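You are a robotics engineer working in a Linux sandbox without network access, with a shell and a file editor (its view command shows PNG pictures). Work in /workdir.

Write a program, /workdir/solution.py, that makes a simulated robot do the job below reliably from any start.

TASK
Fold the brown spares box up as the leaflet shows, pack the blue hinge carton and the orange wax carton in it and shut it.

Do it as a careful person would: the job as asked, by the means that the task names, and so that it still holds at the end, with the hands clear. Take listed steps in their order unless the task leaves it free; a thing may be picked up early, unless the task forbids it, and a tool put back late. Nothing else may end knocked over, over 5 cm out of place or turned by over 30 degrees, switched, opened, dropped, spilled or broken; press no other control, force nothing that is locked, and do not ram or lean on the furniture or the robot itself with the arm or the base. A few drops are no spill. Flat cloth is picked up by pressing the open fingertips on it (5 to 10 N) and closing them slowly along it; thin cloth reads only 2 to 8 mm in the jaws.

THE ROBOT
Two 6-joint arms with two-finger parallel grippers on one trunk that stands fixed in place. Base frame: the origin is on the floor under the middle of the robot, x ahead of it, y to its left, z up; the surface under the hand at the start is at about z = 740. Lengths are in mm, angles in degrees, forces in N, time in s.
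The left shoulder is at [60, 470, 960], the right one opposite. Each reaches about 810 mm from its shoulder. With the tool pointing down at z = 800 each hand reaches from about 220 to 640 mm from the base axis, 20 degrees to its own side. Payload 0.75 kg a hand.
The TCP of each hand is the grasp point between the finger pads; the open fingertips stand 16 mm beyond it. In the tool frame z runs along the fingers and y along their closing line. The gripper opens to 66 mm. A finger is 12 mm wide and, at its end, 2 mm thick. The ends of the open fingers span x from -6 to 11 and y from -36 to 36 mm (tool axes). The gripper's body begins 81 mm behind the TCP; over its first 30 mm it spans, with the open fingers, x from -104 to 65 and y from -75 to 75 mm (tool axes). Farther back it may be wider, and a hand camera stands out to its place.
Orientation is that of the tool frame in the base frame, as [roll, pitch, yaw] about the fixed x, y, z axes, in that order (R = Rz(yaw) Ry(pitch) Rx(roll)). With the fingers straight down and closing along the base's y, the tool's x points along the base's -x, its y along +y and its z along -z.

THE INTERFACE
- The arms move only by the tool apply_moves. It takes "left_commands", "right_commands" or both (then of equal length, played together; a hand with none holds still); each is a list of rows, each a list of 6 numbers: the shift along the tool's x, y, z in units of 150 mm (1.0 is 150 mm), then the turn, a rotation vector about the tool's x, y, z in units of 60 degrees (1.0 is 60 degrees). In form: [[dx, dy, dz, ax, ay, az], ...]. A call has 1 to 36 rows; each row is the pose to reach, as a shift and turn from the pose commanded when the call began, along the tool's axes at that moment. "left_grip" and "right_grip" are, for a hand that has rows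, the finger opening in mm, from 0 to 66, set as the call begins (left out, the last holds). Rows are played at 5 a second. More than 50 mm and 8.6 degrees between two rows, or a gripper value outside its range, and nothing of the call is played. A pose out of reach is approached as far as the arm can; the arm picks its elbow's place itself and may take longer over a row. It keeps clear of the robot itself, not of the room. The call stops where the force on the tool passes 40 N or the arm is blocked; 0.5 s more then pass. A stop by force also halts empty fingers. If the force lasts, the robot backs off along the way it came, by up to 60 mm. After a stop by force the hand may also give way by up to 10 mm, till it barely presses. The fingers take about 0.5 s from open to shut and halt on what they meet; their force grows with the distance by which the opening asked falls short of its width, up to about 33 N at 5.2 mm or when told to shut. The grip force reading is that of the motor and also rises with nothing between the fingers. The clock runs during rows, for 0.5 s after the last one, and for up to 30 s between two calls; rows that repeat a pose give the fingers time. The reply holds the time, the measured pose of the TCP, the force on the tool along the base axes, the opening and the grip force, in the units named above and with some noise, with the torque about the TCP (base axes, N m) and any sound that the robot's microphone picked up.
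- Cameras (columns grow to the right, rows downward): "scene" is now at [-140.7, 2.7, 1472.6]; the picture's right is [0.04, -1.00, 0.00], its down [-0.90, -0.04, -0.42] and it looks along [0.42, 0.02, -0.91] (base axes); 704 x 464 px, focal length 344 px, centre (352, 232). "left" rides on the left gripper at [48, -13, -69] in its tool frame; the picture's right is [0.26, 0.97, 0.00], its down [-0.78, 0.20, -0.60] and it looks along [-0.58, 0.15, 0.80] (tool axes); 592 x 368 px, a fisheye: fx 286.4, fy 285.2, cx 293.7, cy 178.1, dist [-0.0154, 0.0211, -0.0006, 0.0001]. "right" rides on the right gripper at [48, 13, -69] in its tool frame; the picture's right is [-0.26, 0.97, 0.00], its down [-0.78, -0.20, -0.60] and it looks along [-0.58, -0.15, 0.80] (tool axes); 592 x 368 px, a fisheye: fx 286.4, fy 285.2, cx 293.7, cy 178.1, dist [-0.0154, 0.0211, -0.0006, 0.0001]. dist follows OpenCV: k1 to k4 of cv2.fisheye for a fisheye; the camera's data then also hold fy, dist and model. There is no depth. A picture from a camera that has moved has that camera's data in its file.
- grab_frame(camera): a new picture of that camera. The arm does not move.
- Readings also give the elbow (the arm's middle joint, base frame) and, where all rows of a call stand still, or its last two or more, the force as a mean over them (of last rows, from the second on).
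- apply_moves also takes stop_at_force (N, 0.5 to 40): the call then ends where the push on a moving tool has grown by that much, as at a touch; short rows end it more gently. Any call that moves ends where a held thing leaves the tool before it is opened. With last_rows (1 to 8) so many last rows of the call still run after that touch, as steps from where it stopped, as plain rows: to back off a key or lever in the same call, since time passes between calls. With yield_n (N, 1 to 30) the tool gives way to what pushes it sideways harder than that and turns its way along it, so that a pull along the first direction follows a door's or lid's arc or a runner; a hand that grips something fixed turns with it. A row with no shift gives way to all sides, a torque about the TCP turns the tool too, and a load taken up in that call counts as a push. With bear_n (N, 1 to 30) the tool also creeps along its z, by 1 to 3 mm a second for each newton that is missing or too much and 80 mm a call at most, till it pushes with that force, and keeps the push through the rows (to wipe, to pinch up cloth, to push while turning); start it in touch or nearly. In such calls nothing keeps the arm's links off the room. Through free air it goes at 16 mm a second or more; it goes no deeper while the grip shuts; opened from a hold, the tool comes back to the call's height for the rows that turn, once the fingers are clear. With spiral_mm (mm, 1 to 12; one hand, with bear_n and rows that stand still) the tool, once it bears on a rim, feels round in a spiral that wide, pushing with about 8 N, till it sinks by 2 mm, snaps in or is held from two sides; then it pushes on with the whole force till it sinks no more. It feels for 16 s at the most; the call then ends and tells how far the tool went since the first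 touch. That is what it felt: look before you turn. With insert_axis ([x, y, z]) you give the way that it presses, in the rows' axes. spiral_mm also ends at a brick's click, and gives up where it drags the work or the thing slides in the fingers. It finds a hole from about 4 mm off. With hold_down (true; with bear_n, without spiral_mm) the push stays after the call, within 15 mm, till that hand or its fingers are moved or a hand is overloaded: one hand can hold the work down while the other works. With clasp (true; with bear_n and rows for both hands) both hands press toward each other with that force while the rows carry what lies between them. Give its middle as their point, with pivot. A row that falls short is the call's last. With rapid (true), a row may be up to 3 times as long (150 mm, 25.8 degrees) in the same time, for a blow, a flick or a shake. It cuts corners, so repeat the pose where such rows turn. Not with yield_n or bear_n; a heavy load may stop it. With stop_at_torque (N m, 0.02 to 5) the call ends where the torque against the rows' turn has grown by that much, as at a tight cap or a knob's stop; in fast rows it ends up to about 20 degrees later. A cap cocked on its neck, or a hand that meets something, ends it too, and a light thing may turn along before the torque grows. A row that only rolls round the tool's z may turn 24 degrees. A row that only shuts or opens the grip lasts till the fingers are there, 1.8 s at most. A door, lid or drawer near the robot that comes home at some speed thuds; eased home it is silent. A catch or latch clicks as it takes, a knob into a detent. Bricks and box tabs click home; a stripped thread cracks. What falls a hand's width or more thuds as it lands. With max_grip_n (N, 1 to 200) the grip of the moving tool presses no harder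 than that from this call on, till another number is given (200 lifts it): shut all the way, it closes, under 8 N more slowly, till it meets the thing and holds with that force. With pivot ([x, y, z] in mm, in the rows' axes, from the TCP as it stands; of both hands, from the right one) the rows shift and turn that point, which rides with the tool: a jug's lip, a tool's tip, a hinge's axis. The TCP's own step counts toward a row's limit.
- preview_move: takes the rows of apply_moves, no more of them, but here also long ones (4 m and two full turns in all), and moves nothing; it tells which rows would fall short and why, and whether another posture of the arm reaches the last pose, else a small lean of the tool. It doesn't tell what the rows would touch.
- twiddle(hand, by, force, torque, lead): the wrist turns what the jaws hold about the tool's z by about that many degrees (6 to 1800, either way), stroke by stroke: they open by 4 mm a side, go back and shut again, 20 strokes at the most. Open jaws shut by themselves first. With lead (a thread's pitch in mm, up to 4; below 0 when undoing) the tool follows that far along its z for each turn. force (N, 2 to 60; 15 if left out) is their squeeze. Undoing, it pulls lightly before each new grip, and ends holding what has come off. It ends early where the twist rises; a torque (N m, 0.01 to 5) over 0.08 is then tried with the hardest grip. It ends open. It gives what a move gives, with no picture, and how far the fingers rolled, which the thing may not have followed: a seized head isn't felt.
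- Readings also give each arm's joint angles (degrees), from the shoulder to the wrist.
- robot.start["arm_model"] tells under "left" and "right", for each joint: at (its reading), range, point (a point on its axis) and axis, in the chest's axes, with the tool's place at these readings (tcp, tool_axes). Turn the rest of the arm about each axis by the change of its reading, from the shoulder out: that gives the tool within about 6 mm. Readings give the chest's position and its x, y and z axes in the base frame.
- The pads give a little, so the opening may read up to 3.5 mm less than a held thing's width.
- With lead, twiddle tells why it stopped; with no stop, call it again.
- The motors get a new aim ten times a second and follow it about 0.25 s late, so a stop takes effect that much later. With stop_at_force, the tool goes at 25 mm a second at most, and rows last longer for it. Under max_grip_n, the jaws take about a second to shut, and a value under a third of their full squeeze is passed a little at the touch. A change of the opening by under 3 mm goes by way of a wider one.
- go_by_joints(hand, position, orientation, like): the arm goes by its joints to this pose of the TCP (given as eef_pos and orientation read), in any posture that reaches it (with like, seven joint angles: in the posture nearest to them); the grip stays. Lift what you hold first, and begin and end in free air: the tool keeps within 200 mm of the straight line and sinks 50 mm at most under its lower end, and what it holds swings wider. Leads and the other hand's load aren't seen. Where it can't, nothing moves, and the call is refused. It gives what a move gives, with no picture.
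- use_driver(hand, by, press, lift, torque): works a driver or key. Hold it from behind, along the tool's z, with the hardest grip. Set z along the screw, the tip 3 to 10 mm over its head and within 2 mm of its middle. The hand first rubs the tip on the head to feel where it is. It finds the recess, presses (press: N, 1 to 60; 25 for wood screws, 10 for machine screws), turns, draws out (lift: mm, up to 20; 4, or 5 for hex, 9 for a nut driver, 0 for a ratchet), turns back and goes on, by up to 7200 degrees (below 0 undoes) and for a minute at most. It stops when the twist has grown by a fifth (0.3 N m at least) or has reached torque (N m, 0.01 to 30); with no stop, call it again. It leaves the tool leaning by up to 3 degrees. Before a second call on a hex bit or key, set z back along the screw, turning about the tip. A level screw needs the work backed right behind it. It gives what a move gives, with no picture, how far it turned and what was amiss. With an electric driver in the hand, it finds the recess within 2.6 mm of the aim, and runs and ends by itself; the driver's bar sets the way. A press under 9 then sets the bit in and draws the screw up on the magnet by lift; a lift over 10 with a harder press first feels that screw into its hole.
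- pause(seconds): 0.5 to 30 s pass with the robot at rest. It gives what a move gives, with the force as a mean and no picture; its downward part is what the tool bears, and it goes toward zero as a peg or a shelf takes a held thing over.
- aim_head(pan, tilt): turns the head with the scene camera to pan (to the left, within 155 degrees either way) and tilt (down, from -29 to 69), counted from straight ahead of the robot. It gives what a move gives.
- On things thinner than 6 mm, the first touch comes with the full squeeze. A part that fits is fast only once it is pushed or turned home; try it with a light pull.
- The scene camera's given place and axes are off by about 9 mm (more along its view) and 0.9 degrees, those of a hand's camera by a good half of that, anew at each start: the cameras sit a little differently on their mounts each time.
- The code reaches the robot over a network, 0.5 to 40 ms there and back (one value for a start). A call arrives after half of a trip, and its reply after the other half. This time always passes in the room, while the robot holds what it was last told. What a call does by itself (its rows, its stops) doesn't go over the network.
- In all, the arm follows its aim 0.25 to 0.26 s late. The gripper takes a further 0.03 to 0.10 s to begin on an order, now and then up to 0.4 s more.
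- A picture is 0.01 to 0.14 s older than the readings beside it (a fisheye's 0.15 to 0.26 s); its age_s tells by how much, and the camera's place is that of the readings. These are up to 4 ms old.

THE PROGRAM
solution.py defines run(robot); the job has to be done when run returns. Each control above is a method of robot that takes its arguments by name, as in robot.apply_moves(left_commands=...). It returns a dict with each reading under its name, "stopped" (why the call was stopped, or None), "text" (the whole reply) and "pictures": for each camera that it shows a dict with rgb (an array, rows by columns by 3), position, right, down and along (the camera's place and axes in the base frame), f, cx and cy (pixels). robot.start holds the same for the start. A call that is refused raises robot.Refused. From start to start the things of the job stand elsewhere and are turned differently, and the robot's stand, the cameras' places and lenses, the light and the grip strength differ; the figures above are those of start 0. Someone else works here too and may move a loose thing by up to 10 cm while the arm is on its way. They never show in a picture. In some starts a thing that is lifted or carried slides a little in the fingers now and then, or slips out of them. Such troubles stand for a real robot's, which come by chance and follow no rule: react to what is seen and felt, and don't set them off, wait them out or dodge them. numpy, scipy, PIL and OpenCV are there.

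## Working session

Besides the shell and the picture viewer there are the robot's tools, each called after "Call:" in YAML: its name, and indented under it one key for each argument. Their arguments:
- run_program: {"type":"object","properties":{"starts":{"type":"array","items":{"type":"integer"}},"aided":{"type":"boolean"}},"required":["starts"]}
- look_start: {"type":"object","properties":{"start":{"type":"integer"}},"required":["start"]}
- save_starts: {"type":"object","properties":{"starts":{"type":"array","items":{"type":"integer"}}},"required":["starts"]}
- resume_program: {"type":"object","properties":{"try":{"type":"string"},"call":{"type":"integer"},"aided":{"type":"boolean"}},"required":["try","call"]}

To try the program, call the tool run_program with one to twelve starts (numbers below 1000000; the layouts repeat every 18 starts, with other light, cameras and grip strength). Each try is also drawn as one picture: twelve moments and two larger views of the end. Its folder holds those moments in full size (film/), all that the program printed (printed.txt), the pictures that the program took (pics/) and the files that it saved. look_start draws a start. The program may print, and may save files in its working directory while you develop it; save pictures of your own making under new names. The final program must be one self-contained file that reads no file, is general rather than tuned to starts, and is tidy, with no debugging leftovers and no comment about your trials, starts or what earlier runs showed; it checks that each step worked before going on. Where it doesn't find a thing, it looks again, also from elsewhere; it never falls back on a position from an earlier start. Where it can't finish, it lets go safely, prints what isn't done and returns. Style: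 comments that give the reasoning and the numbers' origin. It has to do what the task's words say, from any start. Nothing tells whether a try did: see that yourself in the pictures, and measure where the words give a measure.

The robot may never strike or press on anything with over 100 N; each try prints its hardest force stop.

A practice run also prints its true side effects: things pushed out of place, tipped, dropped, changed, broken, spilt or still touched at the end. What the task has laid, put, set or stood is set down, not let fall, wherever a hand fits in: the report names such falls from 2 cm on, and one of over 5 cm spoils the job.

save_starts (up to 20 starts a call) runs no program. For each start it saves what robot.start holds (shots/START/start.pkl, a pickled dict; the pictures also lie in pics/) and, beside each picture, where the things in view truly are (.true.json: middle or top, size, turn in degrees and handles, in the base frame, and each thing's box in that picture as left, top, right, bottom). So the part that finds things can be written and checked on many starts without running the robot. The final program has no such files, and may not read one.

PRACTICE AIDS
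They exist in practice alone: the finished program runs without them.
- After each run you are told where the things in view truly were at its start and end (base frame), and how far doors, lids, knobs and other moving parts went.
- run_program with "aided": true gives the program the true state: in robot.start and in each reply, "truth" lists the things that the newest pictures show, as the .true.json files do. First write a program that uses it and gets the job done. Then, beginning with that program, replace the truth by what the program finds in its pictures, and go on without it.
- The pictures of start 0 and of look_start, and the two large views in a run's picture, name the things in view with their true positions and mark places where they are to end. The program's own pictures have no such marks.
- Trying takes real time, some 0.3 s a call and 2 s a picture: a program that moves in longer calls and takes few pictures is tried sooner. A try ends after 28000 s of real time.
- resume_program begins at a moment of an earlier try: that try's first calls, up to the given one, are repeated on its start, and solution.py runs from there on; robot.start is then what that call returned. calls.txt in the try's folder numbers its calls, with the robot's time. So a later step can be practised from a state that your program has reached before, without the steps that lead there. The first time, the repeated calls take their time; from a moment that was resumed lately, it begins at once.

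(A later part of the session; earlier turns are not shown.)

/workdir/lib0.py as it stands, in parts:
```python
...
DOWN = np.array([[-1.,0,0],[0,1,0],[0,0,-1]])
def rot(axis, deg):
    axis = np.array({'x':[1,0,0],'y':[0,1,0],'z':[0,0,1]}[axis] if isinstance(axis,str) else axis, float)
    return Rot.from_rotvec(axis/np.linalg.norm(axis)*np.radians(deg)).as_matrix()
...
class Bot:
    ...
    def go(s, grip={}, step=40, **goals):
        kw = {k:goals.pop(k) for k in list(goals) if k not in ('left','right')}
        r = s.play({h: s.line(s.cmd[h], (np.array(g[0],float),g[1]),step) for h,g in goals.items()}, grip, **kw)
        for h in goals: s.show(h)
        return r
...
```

```bash
cd /workdir; ls runs/003_start0 runs/003_start0/pics runs/003_start0/film; head -c 5000 runs/003_start0/printed.txt; cat runs/003_start0/calls.txt | cut -c1-200
```

```text
runs/003_start0:
calls.txt
film
film.png
pics
printed.txt
solution.py

runs/003_start0/film:
00_0s.png
01_0s.png
02_4s.png
03_4s.png
04_5s.png
05_5s.png
06_11s.png
07_11s.png
08_15s.png
09_15s.png
10_15s.png
11_15s.png

runs/003_start0/pics:
000_left.json
000_left.png
000_right.json
000_right.png
000_scene.json
000_scene.png
003_scene.json
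003_scene.png
005_scene.json
005_scene.png
007_right.json
007_right.png
009_right.json
009_right.png
013_left.json
013_left.png
015_left.json
015_left.png
016_scene.json
016_scene.png
['Refused', 'start']
t2.1 left p [ 330.8  399.3 1039.2] err [ 0.8 -0.7 -0.8] rerr [-0.3  0.4 -0.1] F [10.2, -2.4, 4.5] w 65.9 q [14.4, -14.6, 0.0, 109.6, 0.4, 85.3, 14.2]
t2.1 right p [ 331.2 -400.2 1038.3] err [ 1.2 -0.2 -1.7] rerr [0.4 0.7 0.1] F [9.5, 2.6, 4.0] w 65.9 q [14.0, -14.4, 0.0, 109.6, 0.6, 85.4, 13.8]
t: 2.1
left_eef_pos: [330.8, 399.3, 1039.2]
left_orientation: [-179.7, -0.4, 179.9]
left_ft_force: [10.2, -2.4, 4.5]
left_torque: [0.17, 0.25, 0.0]
left_grip_width: 65.9
left_finger_force: 0.0
left_joint angles: [14.4, -14.6, 0.0, 109.6, 0.4, 85.3, 14.2]
left_elbow: [42.9, 473.8, 1265.0]
right_eef_pos: [331.2, -400.2, 1038.3]
right_orientation: [179.6, -0.7, -179.9]
right_ft_force: [9.5, 2.6, 4.0]
right_torque: [-0.18, 0.24, 0.01]
right_grip_width: 65.9
right_finger_force: 0.1
right_joint angles: [14.0, -14.4, 0.0, 109.6, 0.6, 85.4, 13.8]
right_elbow: [44.1, -474.1, 1265.0]
left joints allow a turn about the tool's z of: [190.0, -160.0]
right joints allow a turn about the tool's z of: [160.0, -180.0]
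chest position: [0.0, -0.2, 960.1]
chest axes: [[1.0, 0.0, 0.0], [0.0, 1.0, 0.0], [0.0, 0.0, 1.0]]
head pan, tilt: [2.3, 64.9]
dict_keys(['stopped', 'text', 't', 'left_eef_pos', 'left_orientation', 'left_ft_force', 'left_torque', 'left_grip_width', 'left_finger_force', 'left_joint angles', 'left_elbow', 'right_eef_pos', 'right_orientation', 'right_ft_force', 'right_torque', 'right_grip_width', 'right_finger_force', 'right_joint angles', 'right_elbow', "left joints allow a turn about the tool's z of", "right joints allow a turn about the tool's z of", 'chest position', 'chest axes', 'head pan, tilt', 'truth', 'pictures']) dict_keys([])
t: 3.5
left_eef_pos: [330.6, 399.3, 1039.1]
left_orientation: [-179.7, -0.4, 179.9]
left_ft_force: [9.2, -3.4, 4.2]
left_torque: [0.16, 0.26, 0.04]
left_grip_width: 65.9
left_finger_force: 0.1
left_joint angles: [14.4, -14.6, 0.0, 109.7, 0.4, 85.3, 14.2]
left_elbow: [42.9, 473.8, 1265.0]
right_eef_pos: [331.0, -400.1, 1038.2]
right_orientation: [179.5, -0.7, -179.9]
right_ft_force: [9.8, 2.5, 4.9]
right_torque: [-0.15, 0.19, -0.01]
right_grip_width: 65.9
right_finger_force: 0.0
right_joint angles: [14.0, -14.4, 0.0, 109.6, 0.7, 85.3, 13.8]
right_elbow: [44.1, -474.1, 1265.0]
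chest position: [0.0, -0.2, 960.1]
chest axes: [[1.0, 0.0, 0.0], [0.0, 1.0, 0.0], [0.0, 0.0, 1.0]]
head pan, tilt: [-10.0, 40.0] dict_keys([])
taken dict_keys(['stopped', 'text', 'taken', 'truth', 'pictures'])
{'name': 'brown spares box', 'centre': [314.0, 32.0, 741.0], 'size': [216.0, 133.0, 3.0], 'yaw': -121.0, 'tilt': 0, 'foot_top_z': [740.0, 743.0]}
{'name': 'blue hinge carton', 'centre': [344.0, 340.0, 749.0], 'size': [100.0, 52.0, 19.0], 'yaw': -114.0, 'tilt': 0, 'foot_top_z': [740.0, 759.0]}
{'name': 'brown spares box inside', 'top': [318.0, 30.0, 743.0], 'size': [172.0, 106.0], 'yaw': -121.0}
{'name': 'orange wax carton', 'centre': [314.0, -330.0, 749.0], 'size': [90.0, 45.0, 18.0], 'yaw': 132.0, 'tilt': 0, 'foot_top_z': [740.0, 758.0]}
{'name': 'brown spares box left front ear', 'centre': [300.0, 197.0, 741.0], 'handles': [[316.0, 216.0, 741.0]], 'moves': 'turns', 'axis': [0.86, -0.51, 0.0], 'pivot': [283.0, 172.0, 741.0], 'now': -0.0, 'shut_open': [90.0, 0.0]}
{'name': 'brown spares box left inner wall', 'centre': [422.0, 211.0, 741.0], 'handles': [[434.0, 231.0, 741.0]], 'moves': 'turns', 'axis': [0.86, -0.51, 0.0], 'pivot': [406.0, 184.0, 741.0], 'now': 0.0, 'shut_open': [90.0, 0.0]}
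{'name': 'brown spares box left wall top', 'centre': [404.0, 182.0, 741.0], 'moves': 'turns', 'axis': [0.86, -0.51, 0.0], 'pivot': [402.0, 179.0, 741.0], 'now': 0.0, 'shut_open': [90.0, 0.0]}
{'name': 'brown spares box right lid wing', 'centre': [420.0, -172.0, 741.0], 'handles': [[421.0, -199.0, 741.0]], 'moves': 'turns', 'axis': [-0.86, 0.51, 0.0], 'pivot': [430.0, -151.0, 741.0], 'now': 0.0, 'shut_open': [90.0, 0.0]}
{'name': 'brown spares box left outer wall', 'centre': [386.0, 152.0, 741.0], 'moves': 'turns', 'axis': [0.86, -0.51, 0.0], 'pivot': [370.0, 125.0, 741.0], 'now': 0.0, 'shut_open': [90.0, 0.0]}
{'name': 'brown spares box right back ear', 'centre': [328.0, -134.0, 741.0], 'handles': [[312.0, -153.0, 741.0]], 'moves': 'turns', 'axis': [-0.86, 0.51, 0.0], 'pivot': [345.0, -109.0, 741.0], 'now': 0.0, 'shut_open': [90.0, 0.0]}
{'name': 'brown spares box right inner wall', 'centre': [207.0, -148.0, 741.0], 'handles': [[195.0, -168.0, 741.0]], 'moves': 'turns', 'axis': [-0.86, 0.51, 0.0], 'pivot': [223.0, -121.0, 741.0], 'now': 0.0, 'shut_open': [90.0, 0.0]}
{'name': 'brown spares box right wall top', 'centre': [224.0, -118.0, 741.0], 'moves': 'turns', 'axis': [-0.86, 0.51, 0.0], 'pivot': [226.0, -115.0, 741.0], 'now': 0.0, 'shut_open': [90.0, 0.0]}
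{'name': 'brown spares box right outer wall', 'centre': [242.0, -88.0, 741.0], 'moves': 'turns', 'axis': [-0.86, 0.51, 0.0], 'pivot': [258.0, -61.0, 741.0], 'now': 0.0, 'shut_open': [90.0, 0.0]}
{'name': 'brown spares box left back ear', 'centre': [466.01 2.1 s apply_moves
2 3.5 s aim_head
3 3.5 s grab_frame
4 4.7 s aim_head
5 4.8 s grab_frame
6 7.1 s apply_moves
7 7.2 s grab_frame
8 8.5 s apply_moves
9 8.5 s grab_frame
10 11.4 s apply_moves
11 14.0 s apply_moves
12 14.0 s grab_frame
13 15.4 s apply_moves
14 15.4 s grab_frame
15 15.4 s grab_frame
```

View /workdir/runs/003_start0/film.png

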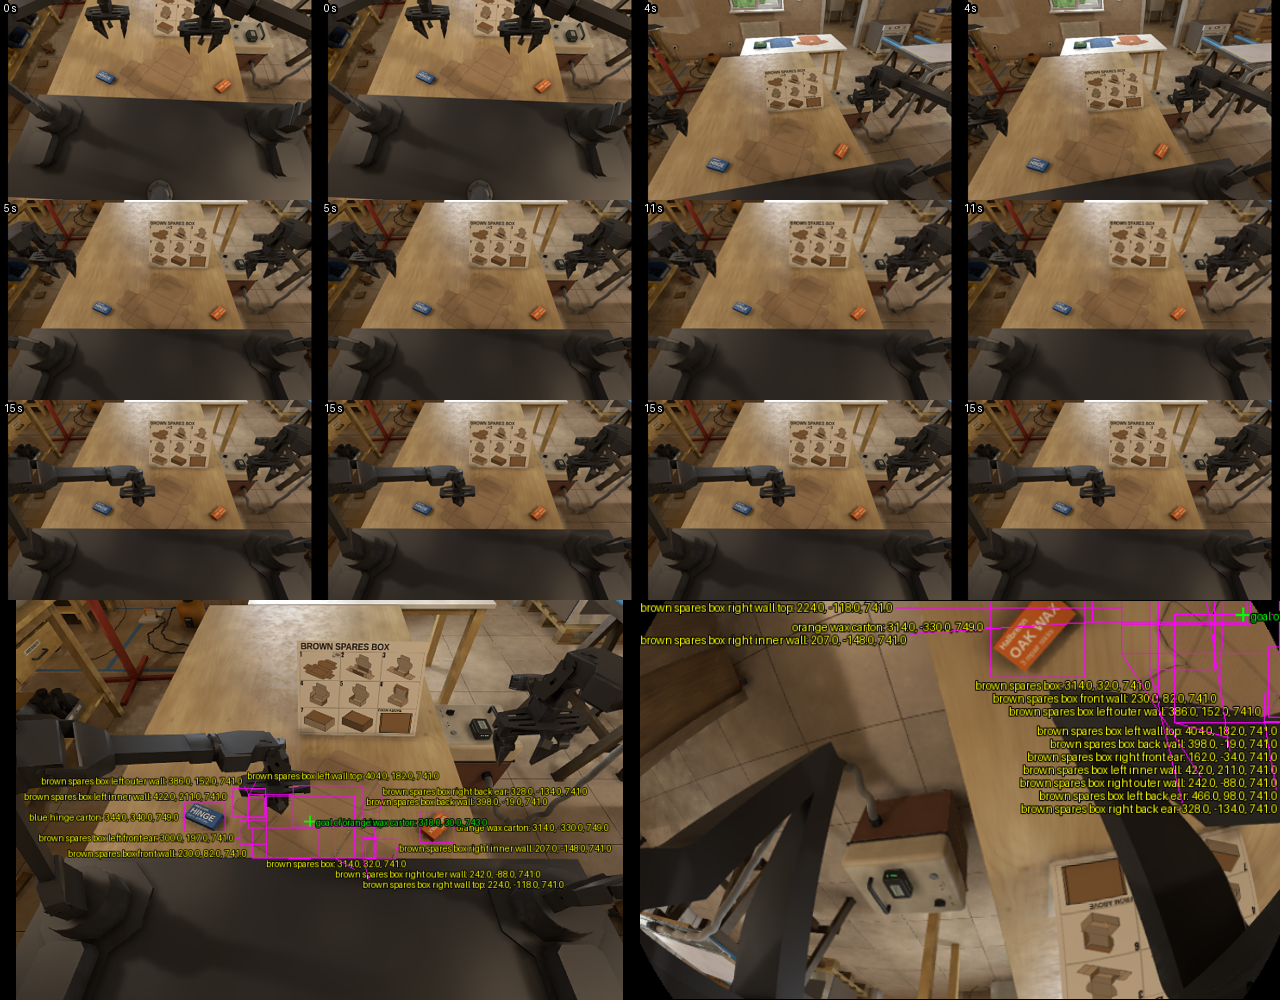

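```bash
cd /workdir; python3 -c "
import cv2, numpy as np
f=lambda n: cv2.resize(cv2.imread(f'runs/003_start0/pics/{n}.png')[::-1,::-1],None,fx=1.6,fy=1.6,interpolation=cv2.INTER_CUBIC)
cv2.imwrite('v/a.png',np.vstack([np.hstack([f('007_right'),f('009_right')]),np.hstack([f('013_left'),f('015_left')])]))
"
```

```text
(no output)
```

View /workdir/v/a.png

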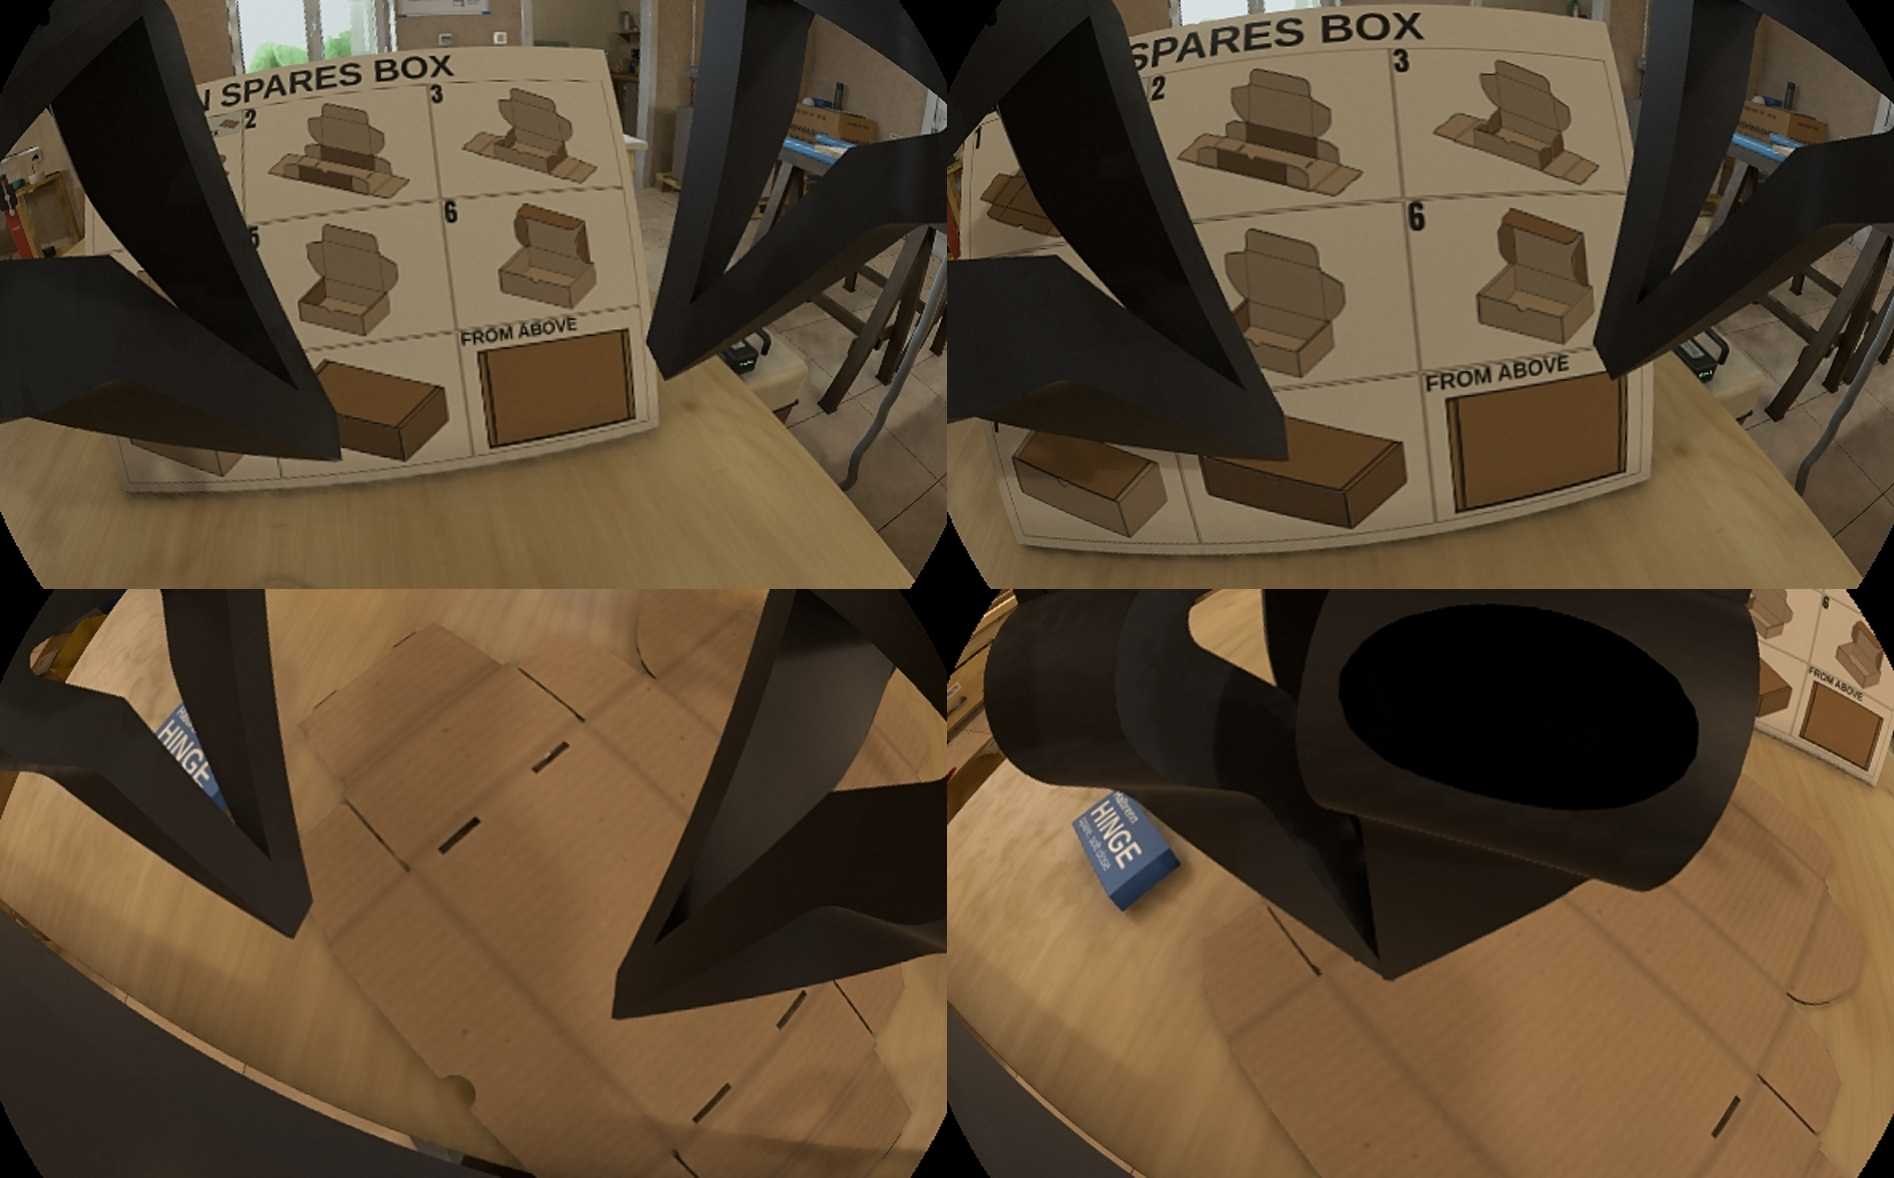

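```bash
cd /workdir; cat > e1.py <<'E'
def run(robot):
    b = Bot(robot)
    log=[]
    def pic(c):
        r=robot.grab_frame(camera=c); log.append((c,r['pictures'][c],{k:v for k,v in b.last.items() if k!='pictures'},r.get('truth')))
    b.go(left=([330,400,1040],DOWN), right=([330,-400,1040],DOWN))
    b.go(right=([630,-90,960],rot('z',15)@rot('y',-30)@DOWN))
    pic('right')
    b.go(right=([330,-300,1040],DOWN))
    robot.aim_head(pan=0,tilt=45)
    H=rot('x',-90)@DOWN
    b.go(left=([330,300,1150],DOWN))
    b.go(left=([150,0,1200],rot('y',45)@H))
    pic('scene')
    b.go(left=([150,0,1200],rot('y',45)@H),grip={'left':0}); robot.pause(seconds=1)
    pic('scene')
    b.go(left=([150,0,1200],rot('y',-45)@H),grip={'left':0})
    pic('scene')
    b.go(left=([150,0,1200],rot('y',-45)@H),grip={'left':66}); robot.pause(seconds=1)
    pic('scene')
    b.go(left=([330,300,1150],DOWN))
    b.go(left=([330,200,900],rot('z',-90)@DOWN))
    pic('left')
    b.go(left=([330,200,820],rot('z',-170)@DOWN))
    pic('left')
    b.go(left=([330,200,820],rot('y',20)@rot('z',-170)@DOWN))
    pic('left')
    pickle.dump(log,open('log.pkl','wb'))
E
cat lib0.py e1.py > solution.py
```

```text
(no output)
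```

Call:
run_program:
  starts: [3]
  aided: true

```text
start 3: the program ran to its end; ended at 32 s after 23 calls; force stops 0; side effects: none; picture: runs/004_start3/film.png
truly, at the start (base frame, mm): brown spares box middle [304.0, 30.0, 741.0], turned -93.0 degrees; blue hinge carton middle [433.0, 365.0, 749.0], turned 136.0 degrees; brown spares box inside top [308.0, 30.0, 743.0], turned -93.0 degrees; orange wax carton middle [458.0, -264.0, 749.0], turned 51.0 degrees; brown spares box left wall top middle [314.0, 205.0, 741.0], turned to 0.0 degrees (shut 90.0, open 0.0); brown spares box left outer wall middle [312.0, 170.0, 741.0], turned to 0.0 degrees (shut 90.0, open 0.0); brown spares box left back ear middle [408.0, 159.0, 741.0], turned to 0.0 degrees (shut 90.0, open 0.0); brown spares box left inner wall middle [316.0, 239.0, 741.0], turned to 0.0 degrees (shut 90.0, open 0.0); brown spares box right outer wall middle [296.0, -110.0, 741.0], turned to 0.0 degrees (shut 90.0, open 0.0); brown spares box right back ear middle [392.0, -110.0, 741.0], turned to 0.0 degrees (shut 90.0, open 0.0); brown spares box right wall top middle [294.0, -144.0, 741.0], turned to 0.0 degrees (shut 90.0, open 0.0); brown spares box right inner wall middle [292.0, -179.0, 741.0], turned to 0.0 degrees (shut 90.0, open 0.0); brown spares box right front ear middle [199.0, -99.0, 741.0], turned to -0.0 degrees (shut 90.0, open 0.0); brown spares box left front ear middle [215.0, 170.0, 741.0], turned to -0.0 degrees (shut 90.0, open 0.0); brown spares box left lid wing middle [507.0, 139.0, 741.0], turned to 0.0 degrees (shut 90.0, open 0.0); brown spares box back wall middle [402.0, 24.0, 741.0], turned to -0.0 degrees (shut 90.0, open 0.0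)
truly, at the end (base frame, mm): brown spares box middle [304.0, 30.0, 741.0], turned -93.0 degrees; blue hinge carton middle [433.0, 365.0, 749.0], turned 136.0 degrees; brown spares box inside top [308.0, 30.0, 743.0], turned -93.0 degrees; orange wax carton middle [458.0, -264.0, 749.0], turned 51.0 degrees; brown spares box left wall top middle [314.0, 205.0, 741.0], turned to 0.0 degrees (shut 90.0, open 0.0); brown spares box left outer wall middle [312.0, 170.0, 741.0], turned to 0.0 degrees (shut 90.0, open 0.0); brown spares box left inner wall middle [316.0, 239.0, 741.0], turned to 0.0 degrees (shut 90.0, open 0.0); brown spares box left back ear middle [408.0, 159.0, 741.0], turned to 0.0 degrees (shut 90.0, open 0.0); brown spares box left front ear middle [215.0, 170.0, 741.0], turned to -0.0 degrees (shut 90.0, open 0.0); brown spares box left lid wing middle [507.0, 139.0, 741.0], turned to 0.0 degrees (shut 90.0, open 0.0); brown spares box back wall middle [402.0, 24.0, 741.0], turned to -0.0 degrees (shut 90.0, open 0.0); brown spares box front wall middle [206.0, 36.0, 741.0], turned to 0.0 degrees (shut 90.0, open 0.0); brown spares box lid middle [498.0, 19.0, 741.0], turned to -0.0 degrees (shut 90.0, open 0.0); brown spares box right outer wall middle [296.0, -110.0, 741.0], turned to 0.0 degrees (shut 90.0, open 0.0); brown spares box right back ear middle [392.0, -110.0, 741.0], turned to 0.0 degrees (shut 90.0, open 0.0); brown spares box tuck flap middle [591.0, 13.0, 741.0], turned to -0.0 degrees (shut 90.0, open 0.0)
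truly, parts that move: brown spares box left wall top turns from 90 (shut) to 0 (open) degrees: 0 at the start, 0 to 0 on the way, 0 at the end; brown spares box left outer wall turns from 90 (shut) to 0 (open) degrees: 0 at the start, 0 to 0 on the way, 0 at the end; brown spares box left back ear turns from 90 (shut) to 0 (open) degrees: 0 at the start, 0 to 0 on the way, 0 at the end; brown spares box left inner wall turns from 90 (shut) to 0 (open) degrees: 0 at the start, 0 to 0 on the way, 0 at the end; brown spares box right outer wall turns from 90 (shut) to 0 (open) degrees: 0 at the start, 0 to 0 on the way, 0 at the end; brown spares box right back ear turns from 90 (shut) to 0 (open) degrees: 0 at the start, 0 to 0 on the way, 0 at the end; brown spares box right wall top turns from 90 (shut) to 0 (open) degrees: 0 at the start, 0 to 0 on the way, 0 at the end; brown spares box right inner wall turns from 90 (shut) to 0 (open) degrees: 0 at the start, 0 to 0 on the way, 0 at the end
t2.1 left p [ 333.2  399.9 1038.3] err [ 3.2 -0.1 -1.7] rerr [-0.4  0.1 -0.2] F [9.4, -3.6, 1.6] w 66.0 q [14.1, -14.3, 0.0, 109.6, 0.4, 84.9, 13.8]
t2.1 right p [ 331.2 -396.2 1036.5] err [ 1.2  3.8 -3.5] rerr [0.5 0.4 0.1] F [9.0, 2.0, 2.1] w 66.0 q [14.8, -14.3, 0.0, 109.9, 0.6, 84.7, 14.6]
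t5.1 right p [ 619.5 -102.8  968.4] err [-10.5 -12.8   8.4] rerr [ 0.6  1.1 -0.6] F [-0.4, -0.1, 2.3] w 66.0 q [36.2, 59.4, 0.0, 14.8, -9.9, 78.4, 21.6]
t7.9 right p [ 321.6 -304.3 1046.3] err [-8.4 -4.3  6.3] rerr [ 0.1  1.  -0.3] F [7.9, 5.6, 2.9] w 66.0 q [32.0, -8.8, 0.0, 102.6, 0.6, 87.0, 32.2]
t10.3 left p [ 326.4  304.  1149.7] err [-3.6  4.  -0.3] rerr [-0.4  0.1 -0.2] F [-7.2, 4.5, -7.1] w 66.0 q [31.6, -6.4, 0.0, 79.9, 0.4, 106.4, 31.5]
t13.6 left p [ 151.8    2.6 1202.1] err [1.8 2.6 2.1] rerr [-0.4 -1.1  0.1] F [0.8, 0.2, 4.3] w 66.0 q [71.1, -13.1, 0.0, 115.6, 123.2, 22.8, 8.7]
t14.8 left p [ 151.8    1.8 1200.4] err [1.8 1.8 0.4] rerr [-0.1 -0.5  0.4] F [-0.6, 2.7, 1.6] w 0.0 q [71.3, -13.0, 0.0, 115.6, 123.6, 22.2, 8.8]
t19.2 left p [ 150.     1.3 1199. ] err [ 0.   1.3 -1. ] rerr [ 0.2 -0.4  0.1] F [0.9, 0.4, 1.2] w 0.0 q [71.6, -13.0, 0.0, 115.7, 123.1, 21.9, -80.6]
t20.4 left p [ 148.5    1.  1199.6] err [-1.5  1.  -0.4] rerr [ 0.1 -0.5 -0. ] F [-0.2, 0.8, 1.0] w 66.0 q [71.8, -13.0, 0.0, 115.7, 123.4, 22.1, -81.0]
t25.1 left p [ 326.   297.8 1152.6] err [-4.  -2.2  2.6] rerr [-0.7 -0.2  0.1] F [-7.9, 4.5, -8.6] w 66.0 q [32.5, -6.0, 0.0, 79.0, 0.6, 106.5, 32.8]
t28.0 left p [332.2 198.6 906.4] err [ 2.2 -1.4  6.4] rerr [-0.5 -0.7  0.2] F [0.8, -1.0, 4.7] w 66.0 q [45.0, 10.9, 0.0, 106.4, -0.2, 62.0, -44.8]
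t30.7 left p [333.5 197.9 825.4] err [ 3.5 -2.1  5.4] rerr [-0.4 -0.7  0.5] F [1.9, -1.4, 4.1] w 66.0 q [45.0, 19.7, 0.0, 111.4, -0.4, 48.2, -124.3]
t31.9 left p [330.2 199.8 822.5] err [ 0.2 -0.2  2.5] rerr [ 0.2 -0.5 -0.3] F [-8.5, 6.2, 2.4] w 66.0 q [38.8, 28.5, 0.0, 99.4, 12.8, 68.1, -137.9]
```

```bash
cd /workdir; ls runs/004_start3; python3 -c "
import cv2, numpy as np,pickle
L=pickle.load(open('runs/004_start3/log.pkl','rb'))
f=lambda i: cv2.resize((255*(L[i][1]['rgb'][100:360,100:440,::-1]/255)**0.55).astype('uint8'),None,fx=2.5,fy=2.5,interpolation=cv2.INTER_CUBIC)
cv2.imwrite('v/a.png',np.vstack([np.hstack([f(1),f(2)]),np.hstack([f(3),f(4)])]))
f=lambda i: cv2.resize(L[i][1]['rgb'][::-1,::-1,::-1],None,fx=1.4,fy=1.4,interpolation=cv2.INTER_CUBIC)
cv2.imwrite('v/b.png',np.vstack([np.hstack([f(0),f(5)]),np.hstack([f(6),f(7)])]))
"
```

```text
calls.txt
film
film.png
log.pkl
pics
printed.txt
solution.py
```

View /workdir/v/a.png

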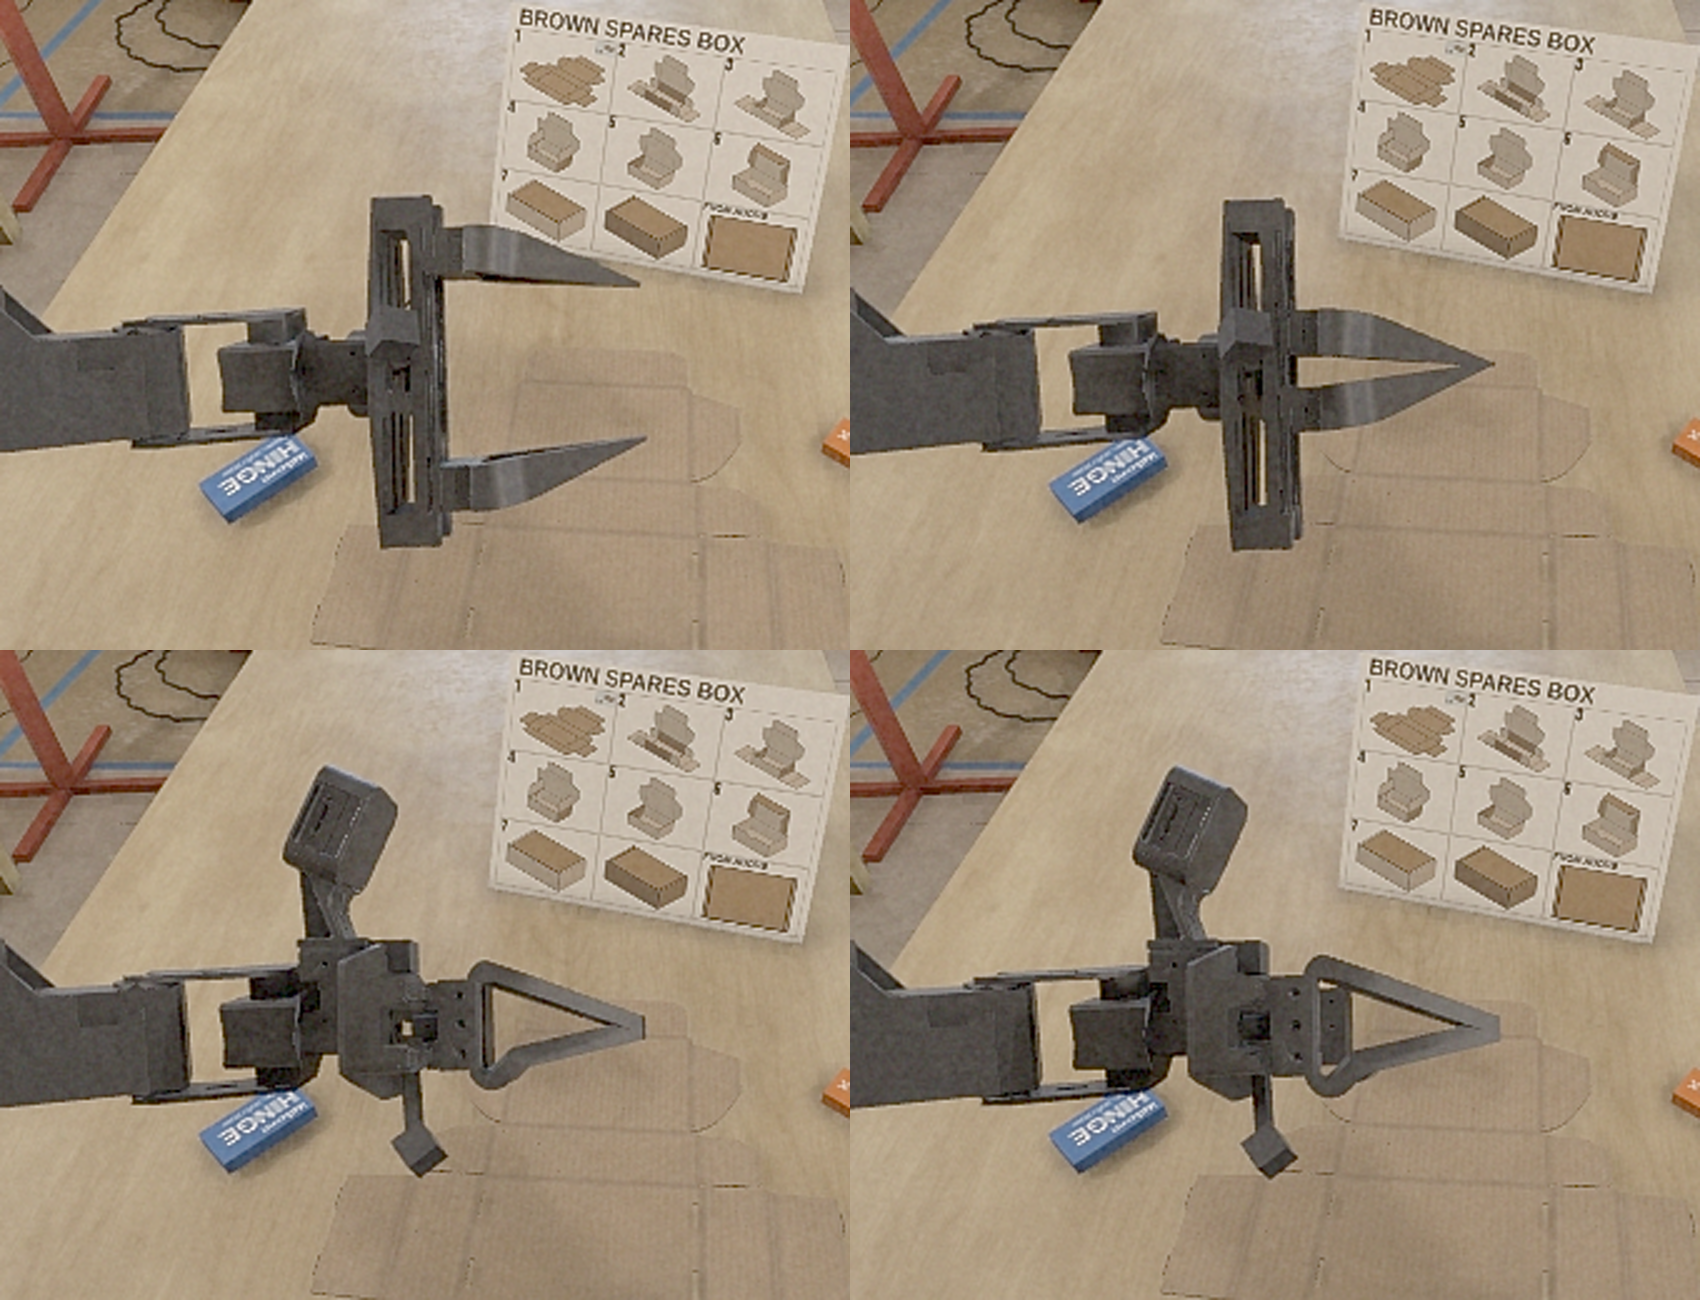

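View /workdir/v/b.png

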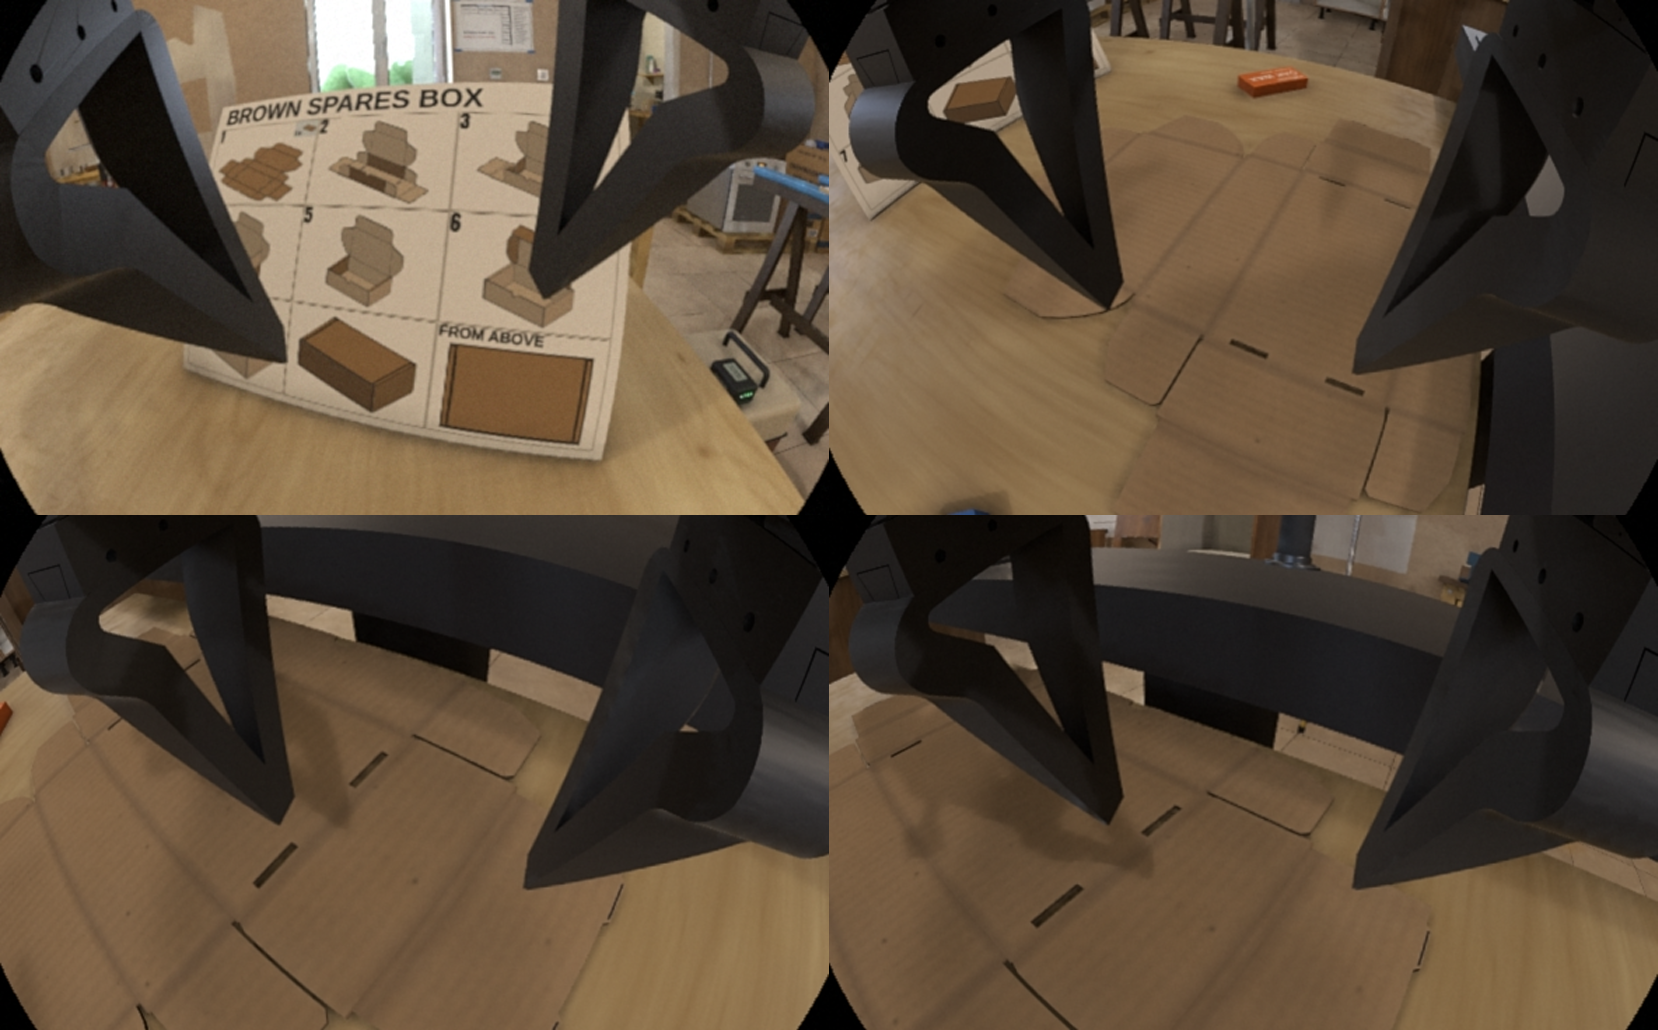

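```bash
cd /workdir; cat > vis0.py <<'E'
import numpy as np, cv2, pickle, json
from scipy.spatial.transform import Rotation as Rot
from scipy.optimize import least_squares
np.set_printoptions(precision=1, suppress=True, linewidth=200)
def load(path):
    d=json.load(open(path+'.json')); d['rgb']=cv2.imread(path+'.png')[:,:,::-1].copy(); return d
def campose(p):
    R=np.array([p['right'],p['down'],p['along']]).T
    return np.array(p['position'],float), Rot.from_matrix(R).as_matrix()
def proj(p,P,pose=None):
    c,R=pose or campose(p)
    Q=(np.asarray(P,float)-c)@R
    if p.get('model')=='fisheye':
        r=np.hypot(Q[...,0],Q[...,1])+1e-9; th=np.arctan2(r,Q[...,2]); k=p['dist']
        td=th*(1+k[0]*th**2+k[1]*th**4+k[2]*th**6+k[3]*th**8)
        return np.stack([p['cx']+p['f']*td*Q[...,0]/r,p['cy']+p['fy']*td*Q[...,1]/r],-1)
    return np.stack([p['cx']+p['f']*Q[...,0]/Q[...,2],p['cy']+p['f']*Q[...,1]/Q[...,2]],-1)
def boxT(c,yaw):
    return np.array([c[0],c[1],743.]),Rot.from_euler('z',yaw+90,degrees=True).as_matrix()
def rect(p,pose,u0=-140,u1=330,v0=-260,v1=260,s=2):
    U,V=np.meshgrid(np.arange(u1,u0,-1/s),np.arange(v1,v0,-1/s),indexing='ij')
    q=proj(p,np.stack([U,V,0*U],-1),pose).astype('float32')
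    return cv2.remap(p['rgb'],q[...,0],q[...,1],cv2.INTER_CUBIC)
def inbox(p,T):
    c,R=campose(p); return T[1].T@(c-T[0]),T[1].T@R
E
python3 -c "
from vis0 import *
T=boxT([314,32],-121)
a=load('runs/003_start0/pics/013_left'); b=load('runs/003_start0/pics/005_scene')
cv2.imwrite('v/a.png',np.hstack([rect(a,inbox(a,T)),rect(b,inbox(b,T))])[:,:,::-1])
for i in range(18):
    s=pickle.load(open(f'shots/{i}/start.pkl','rb'))
    o=''
    for h in ['left','right']:
        c,R=campose(s['pictures'][h]); Rt=Rot.from_euler('xyz',s[h+'_orientation'],degrees=True).as_matrix()
        o+=str(Rt.T@(c-s[h+'_eef_pos']))+str((Rt.T@R[:,2]*100).round())+str(s['pictures'][h]['f'])+' '
    p=s['pictures']['scene']
    print(i,o,p['position'],p['f'],p.get('dist'),p['rgb'].shape,s['pictures']['left']['rgb'].shape,s['pictures']['left'].get('model'))
"
```

```text
0 [ 48.2 -11.7 -69.6][-58.  15.  80.]286.4 [ 47.6  13.2 -69.1][-58. -15.  80.]286.4  [-140.7    2.7 1472.6] 344.0 None (464, 704, 3) (368, 592, 3) fisheye
1 [ 47.  -11.6 -69.7][-58.  15.  80.]286.4 [ 47.3  12.8 -68.8][-58. -15.  80.]286.4  [-142.9   13.8 1471.9] 287.5 None (464, 704, 3) (368, 592, 3) fisheye
2 [ 48.7 -11.8 -69.6][-58.  15.  80.]286.4 [ 47.7  13.2 -68.9][-58. -15.  80.]286.4  [-147.5  -14.1 1468.6] 287.7 None (464, 704, 3) (368, 592, 3) fisheye
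3 [ 47.7 -14.2 -69.5][-58.  15.  80.]286.4 [ 48.4  12.4 -68.5][-58. -15.  80.]286.4  [-133.9   12.1 1479.5] 353.7 None (464, 704, 3) (368, 592, 3) fisheye
4 [ 47.2 -13.8 -69.8][-58.  15.  80.]286.4 [ 48.2  12.4 -69. ][-57. -15.  80.]286.4  [-135.2    7.2 1477.7] 345.5 None (464, 704, 3) (368, 592, 3) fisheye
5 [ 46.6 -12.5 -69.5][-58.  15.  80.]286.4 [ 47.5  12.2 -68.7][-58. -15.  80.]286.4  [-133.4   -6.7 1479.3] 317.9 None (464, 704, 3) (368, 592, 3) fisheye
6 [ 48.9 -13.4 -69.4][-58.  15.  80.]286.4 [ 48.   13.  -68.5][-58. -15.  80.]286.4  [-124.6   30.1 1495.7] 278.3 None (464, 704, 3) (368, 592, 3) fisheye
7 [ 47.2 -11.8 -69.8][-58.  15.  80.]286.4 [ 47.2  12.7 -68.6][-58. -15.  80.]286.4  [-131.5   19.7 1483.5] 325.7 None (464, 704, 3) (368, 592, 3) fisheye
8 [ 47.  -12.4 -69.8][-58.  15.  80.]286.4 [ 47.4  12.6 -68.7][-58. -15.  80.]286.4  [-140.2   -4.5 1473.1] 328.8 None (464, 704, 3) (368, 592, 3) fisheye
9 [ 47.3 -11.6 -69.7][-58.  15.  80.]286.4 [ 47.2  12.8 -68.8][-58. -15.  80.]286.4  [-124.     9.9 1490.1] 355.6 None (464, 704, 3) (368, 592, 3) fisheye
10 [ 47.1 -13.8 -69.6][-58.  15.  80.]286.4 [ 48.3  12.3 -68.8][-58. -15.  80.]286.4  [-121.3    7.1 1493.4] 359.7 None (464, 704, 3) (368, 592, 3) fisheye
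11 [ 47.  -12.5 -69.4][-58.  15.  80.]286.4 [ 47.6  12.3 -68.6][-58. -15.  80.]286.4  [-143.6    3.9 1470.4] 313.3 None (464, 704, 3) (368, 592, 3) fisheye
12 [ 43.8 -12.5 -63.9][-58.  15.  80.]286.4 [ 48.   12.6 -69. ][-58. -15.  80.]286.4  [-132.3    8.2 1480.5] 311.4 None (464, 704, 3) (368, 592, 3) fisheye
13 [ 47.5 -13.7 -69.4][-58.  15.  80.]286.4 [ 48.   12.4 -68.8][-58. -15.  80.]286.4  [-135.9    6.7 1476.9] 290.9 None (464, 704, 3) (368, 592, 3) fisheye
14 [ 47.3 -13.7 -69.6][-58.  15.  80.]286.4 [ 48.3  12.3 -68.8][-58. -15.  80.]286.4  [-125.5   21.4 1490.9] 275.2 None (464, 704, 3) (368, 592, 3) fisheye
15 [ 49.  -12.9 -69.8][-58.  15.  80.]286.4 [ 48.3  13.2 -68.8][-58. -15.  80.]286.4  [-121.2   -6.5 1493.4] 293.2 None (464, 704, 3) (368, 592, 3) fisheye
16 [ 48.7 -12.9 -69.6][-58.  15.  80.]286.4 [ 48.3  13.1 -68.5][-58. -15.  80.]286.4  [-143.3    7.5 1470.9] 265.0 None (464, 704, 3) (368, 592, 3) fisheye
17 [ 47.7 -13.8 -69.5][-58.  15.  80.]286.4 [ 48.4  11.9 -69.1][-58. -15.  80.]286.4  [-122.7    9.4 1491.8] 288.7 None (464, 704, 3) (368, 592, 3) fisheye
```

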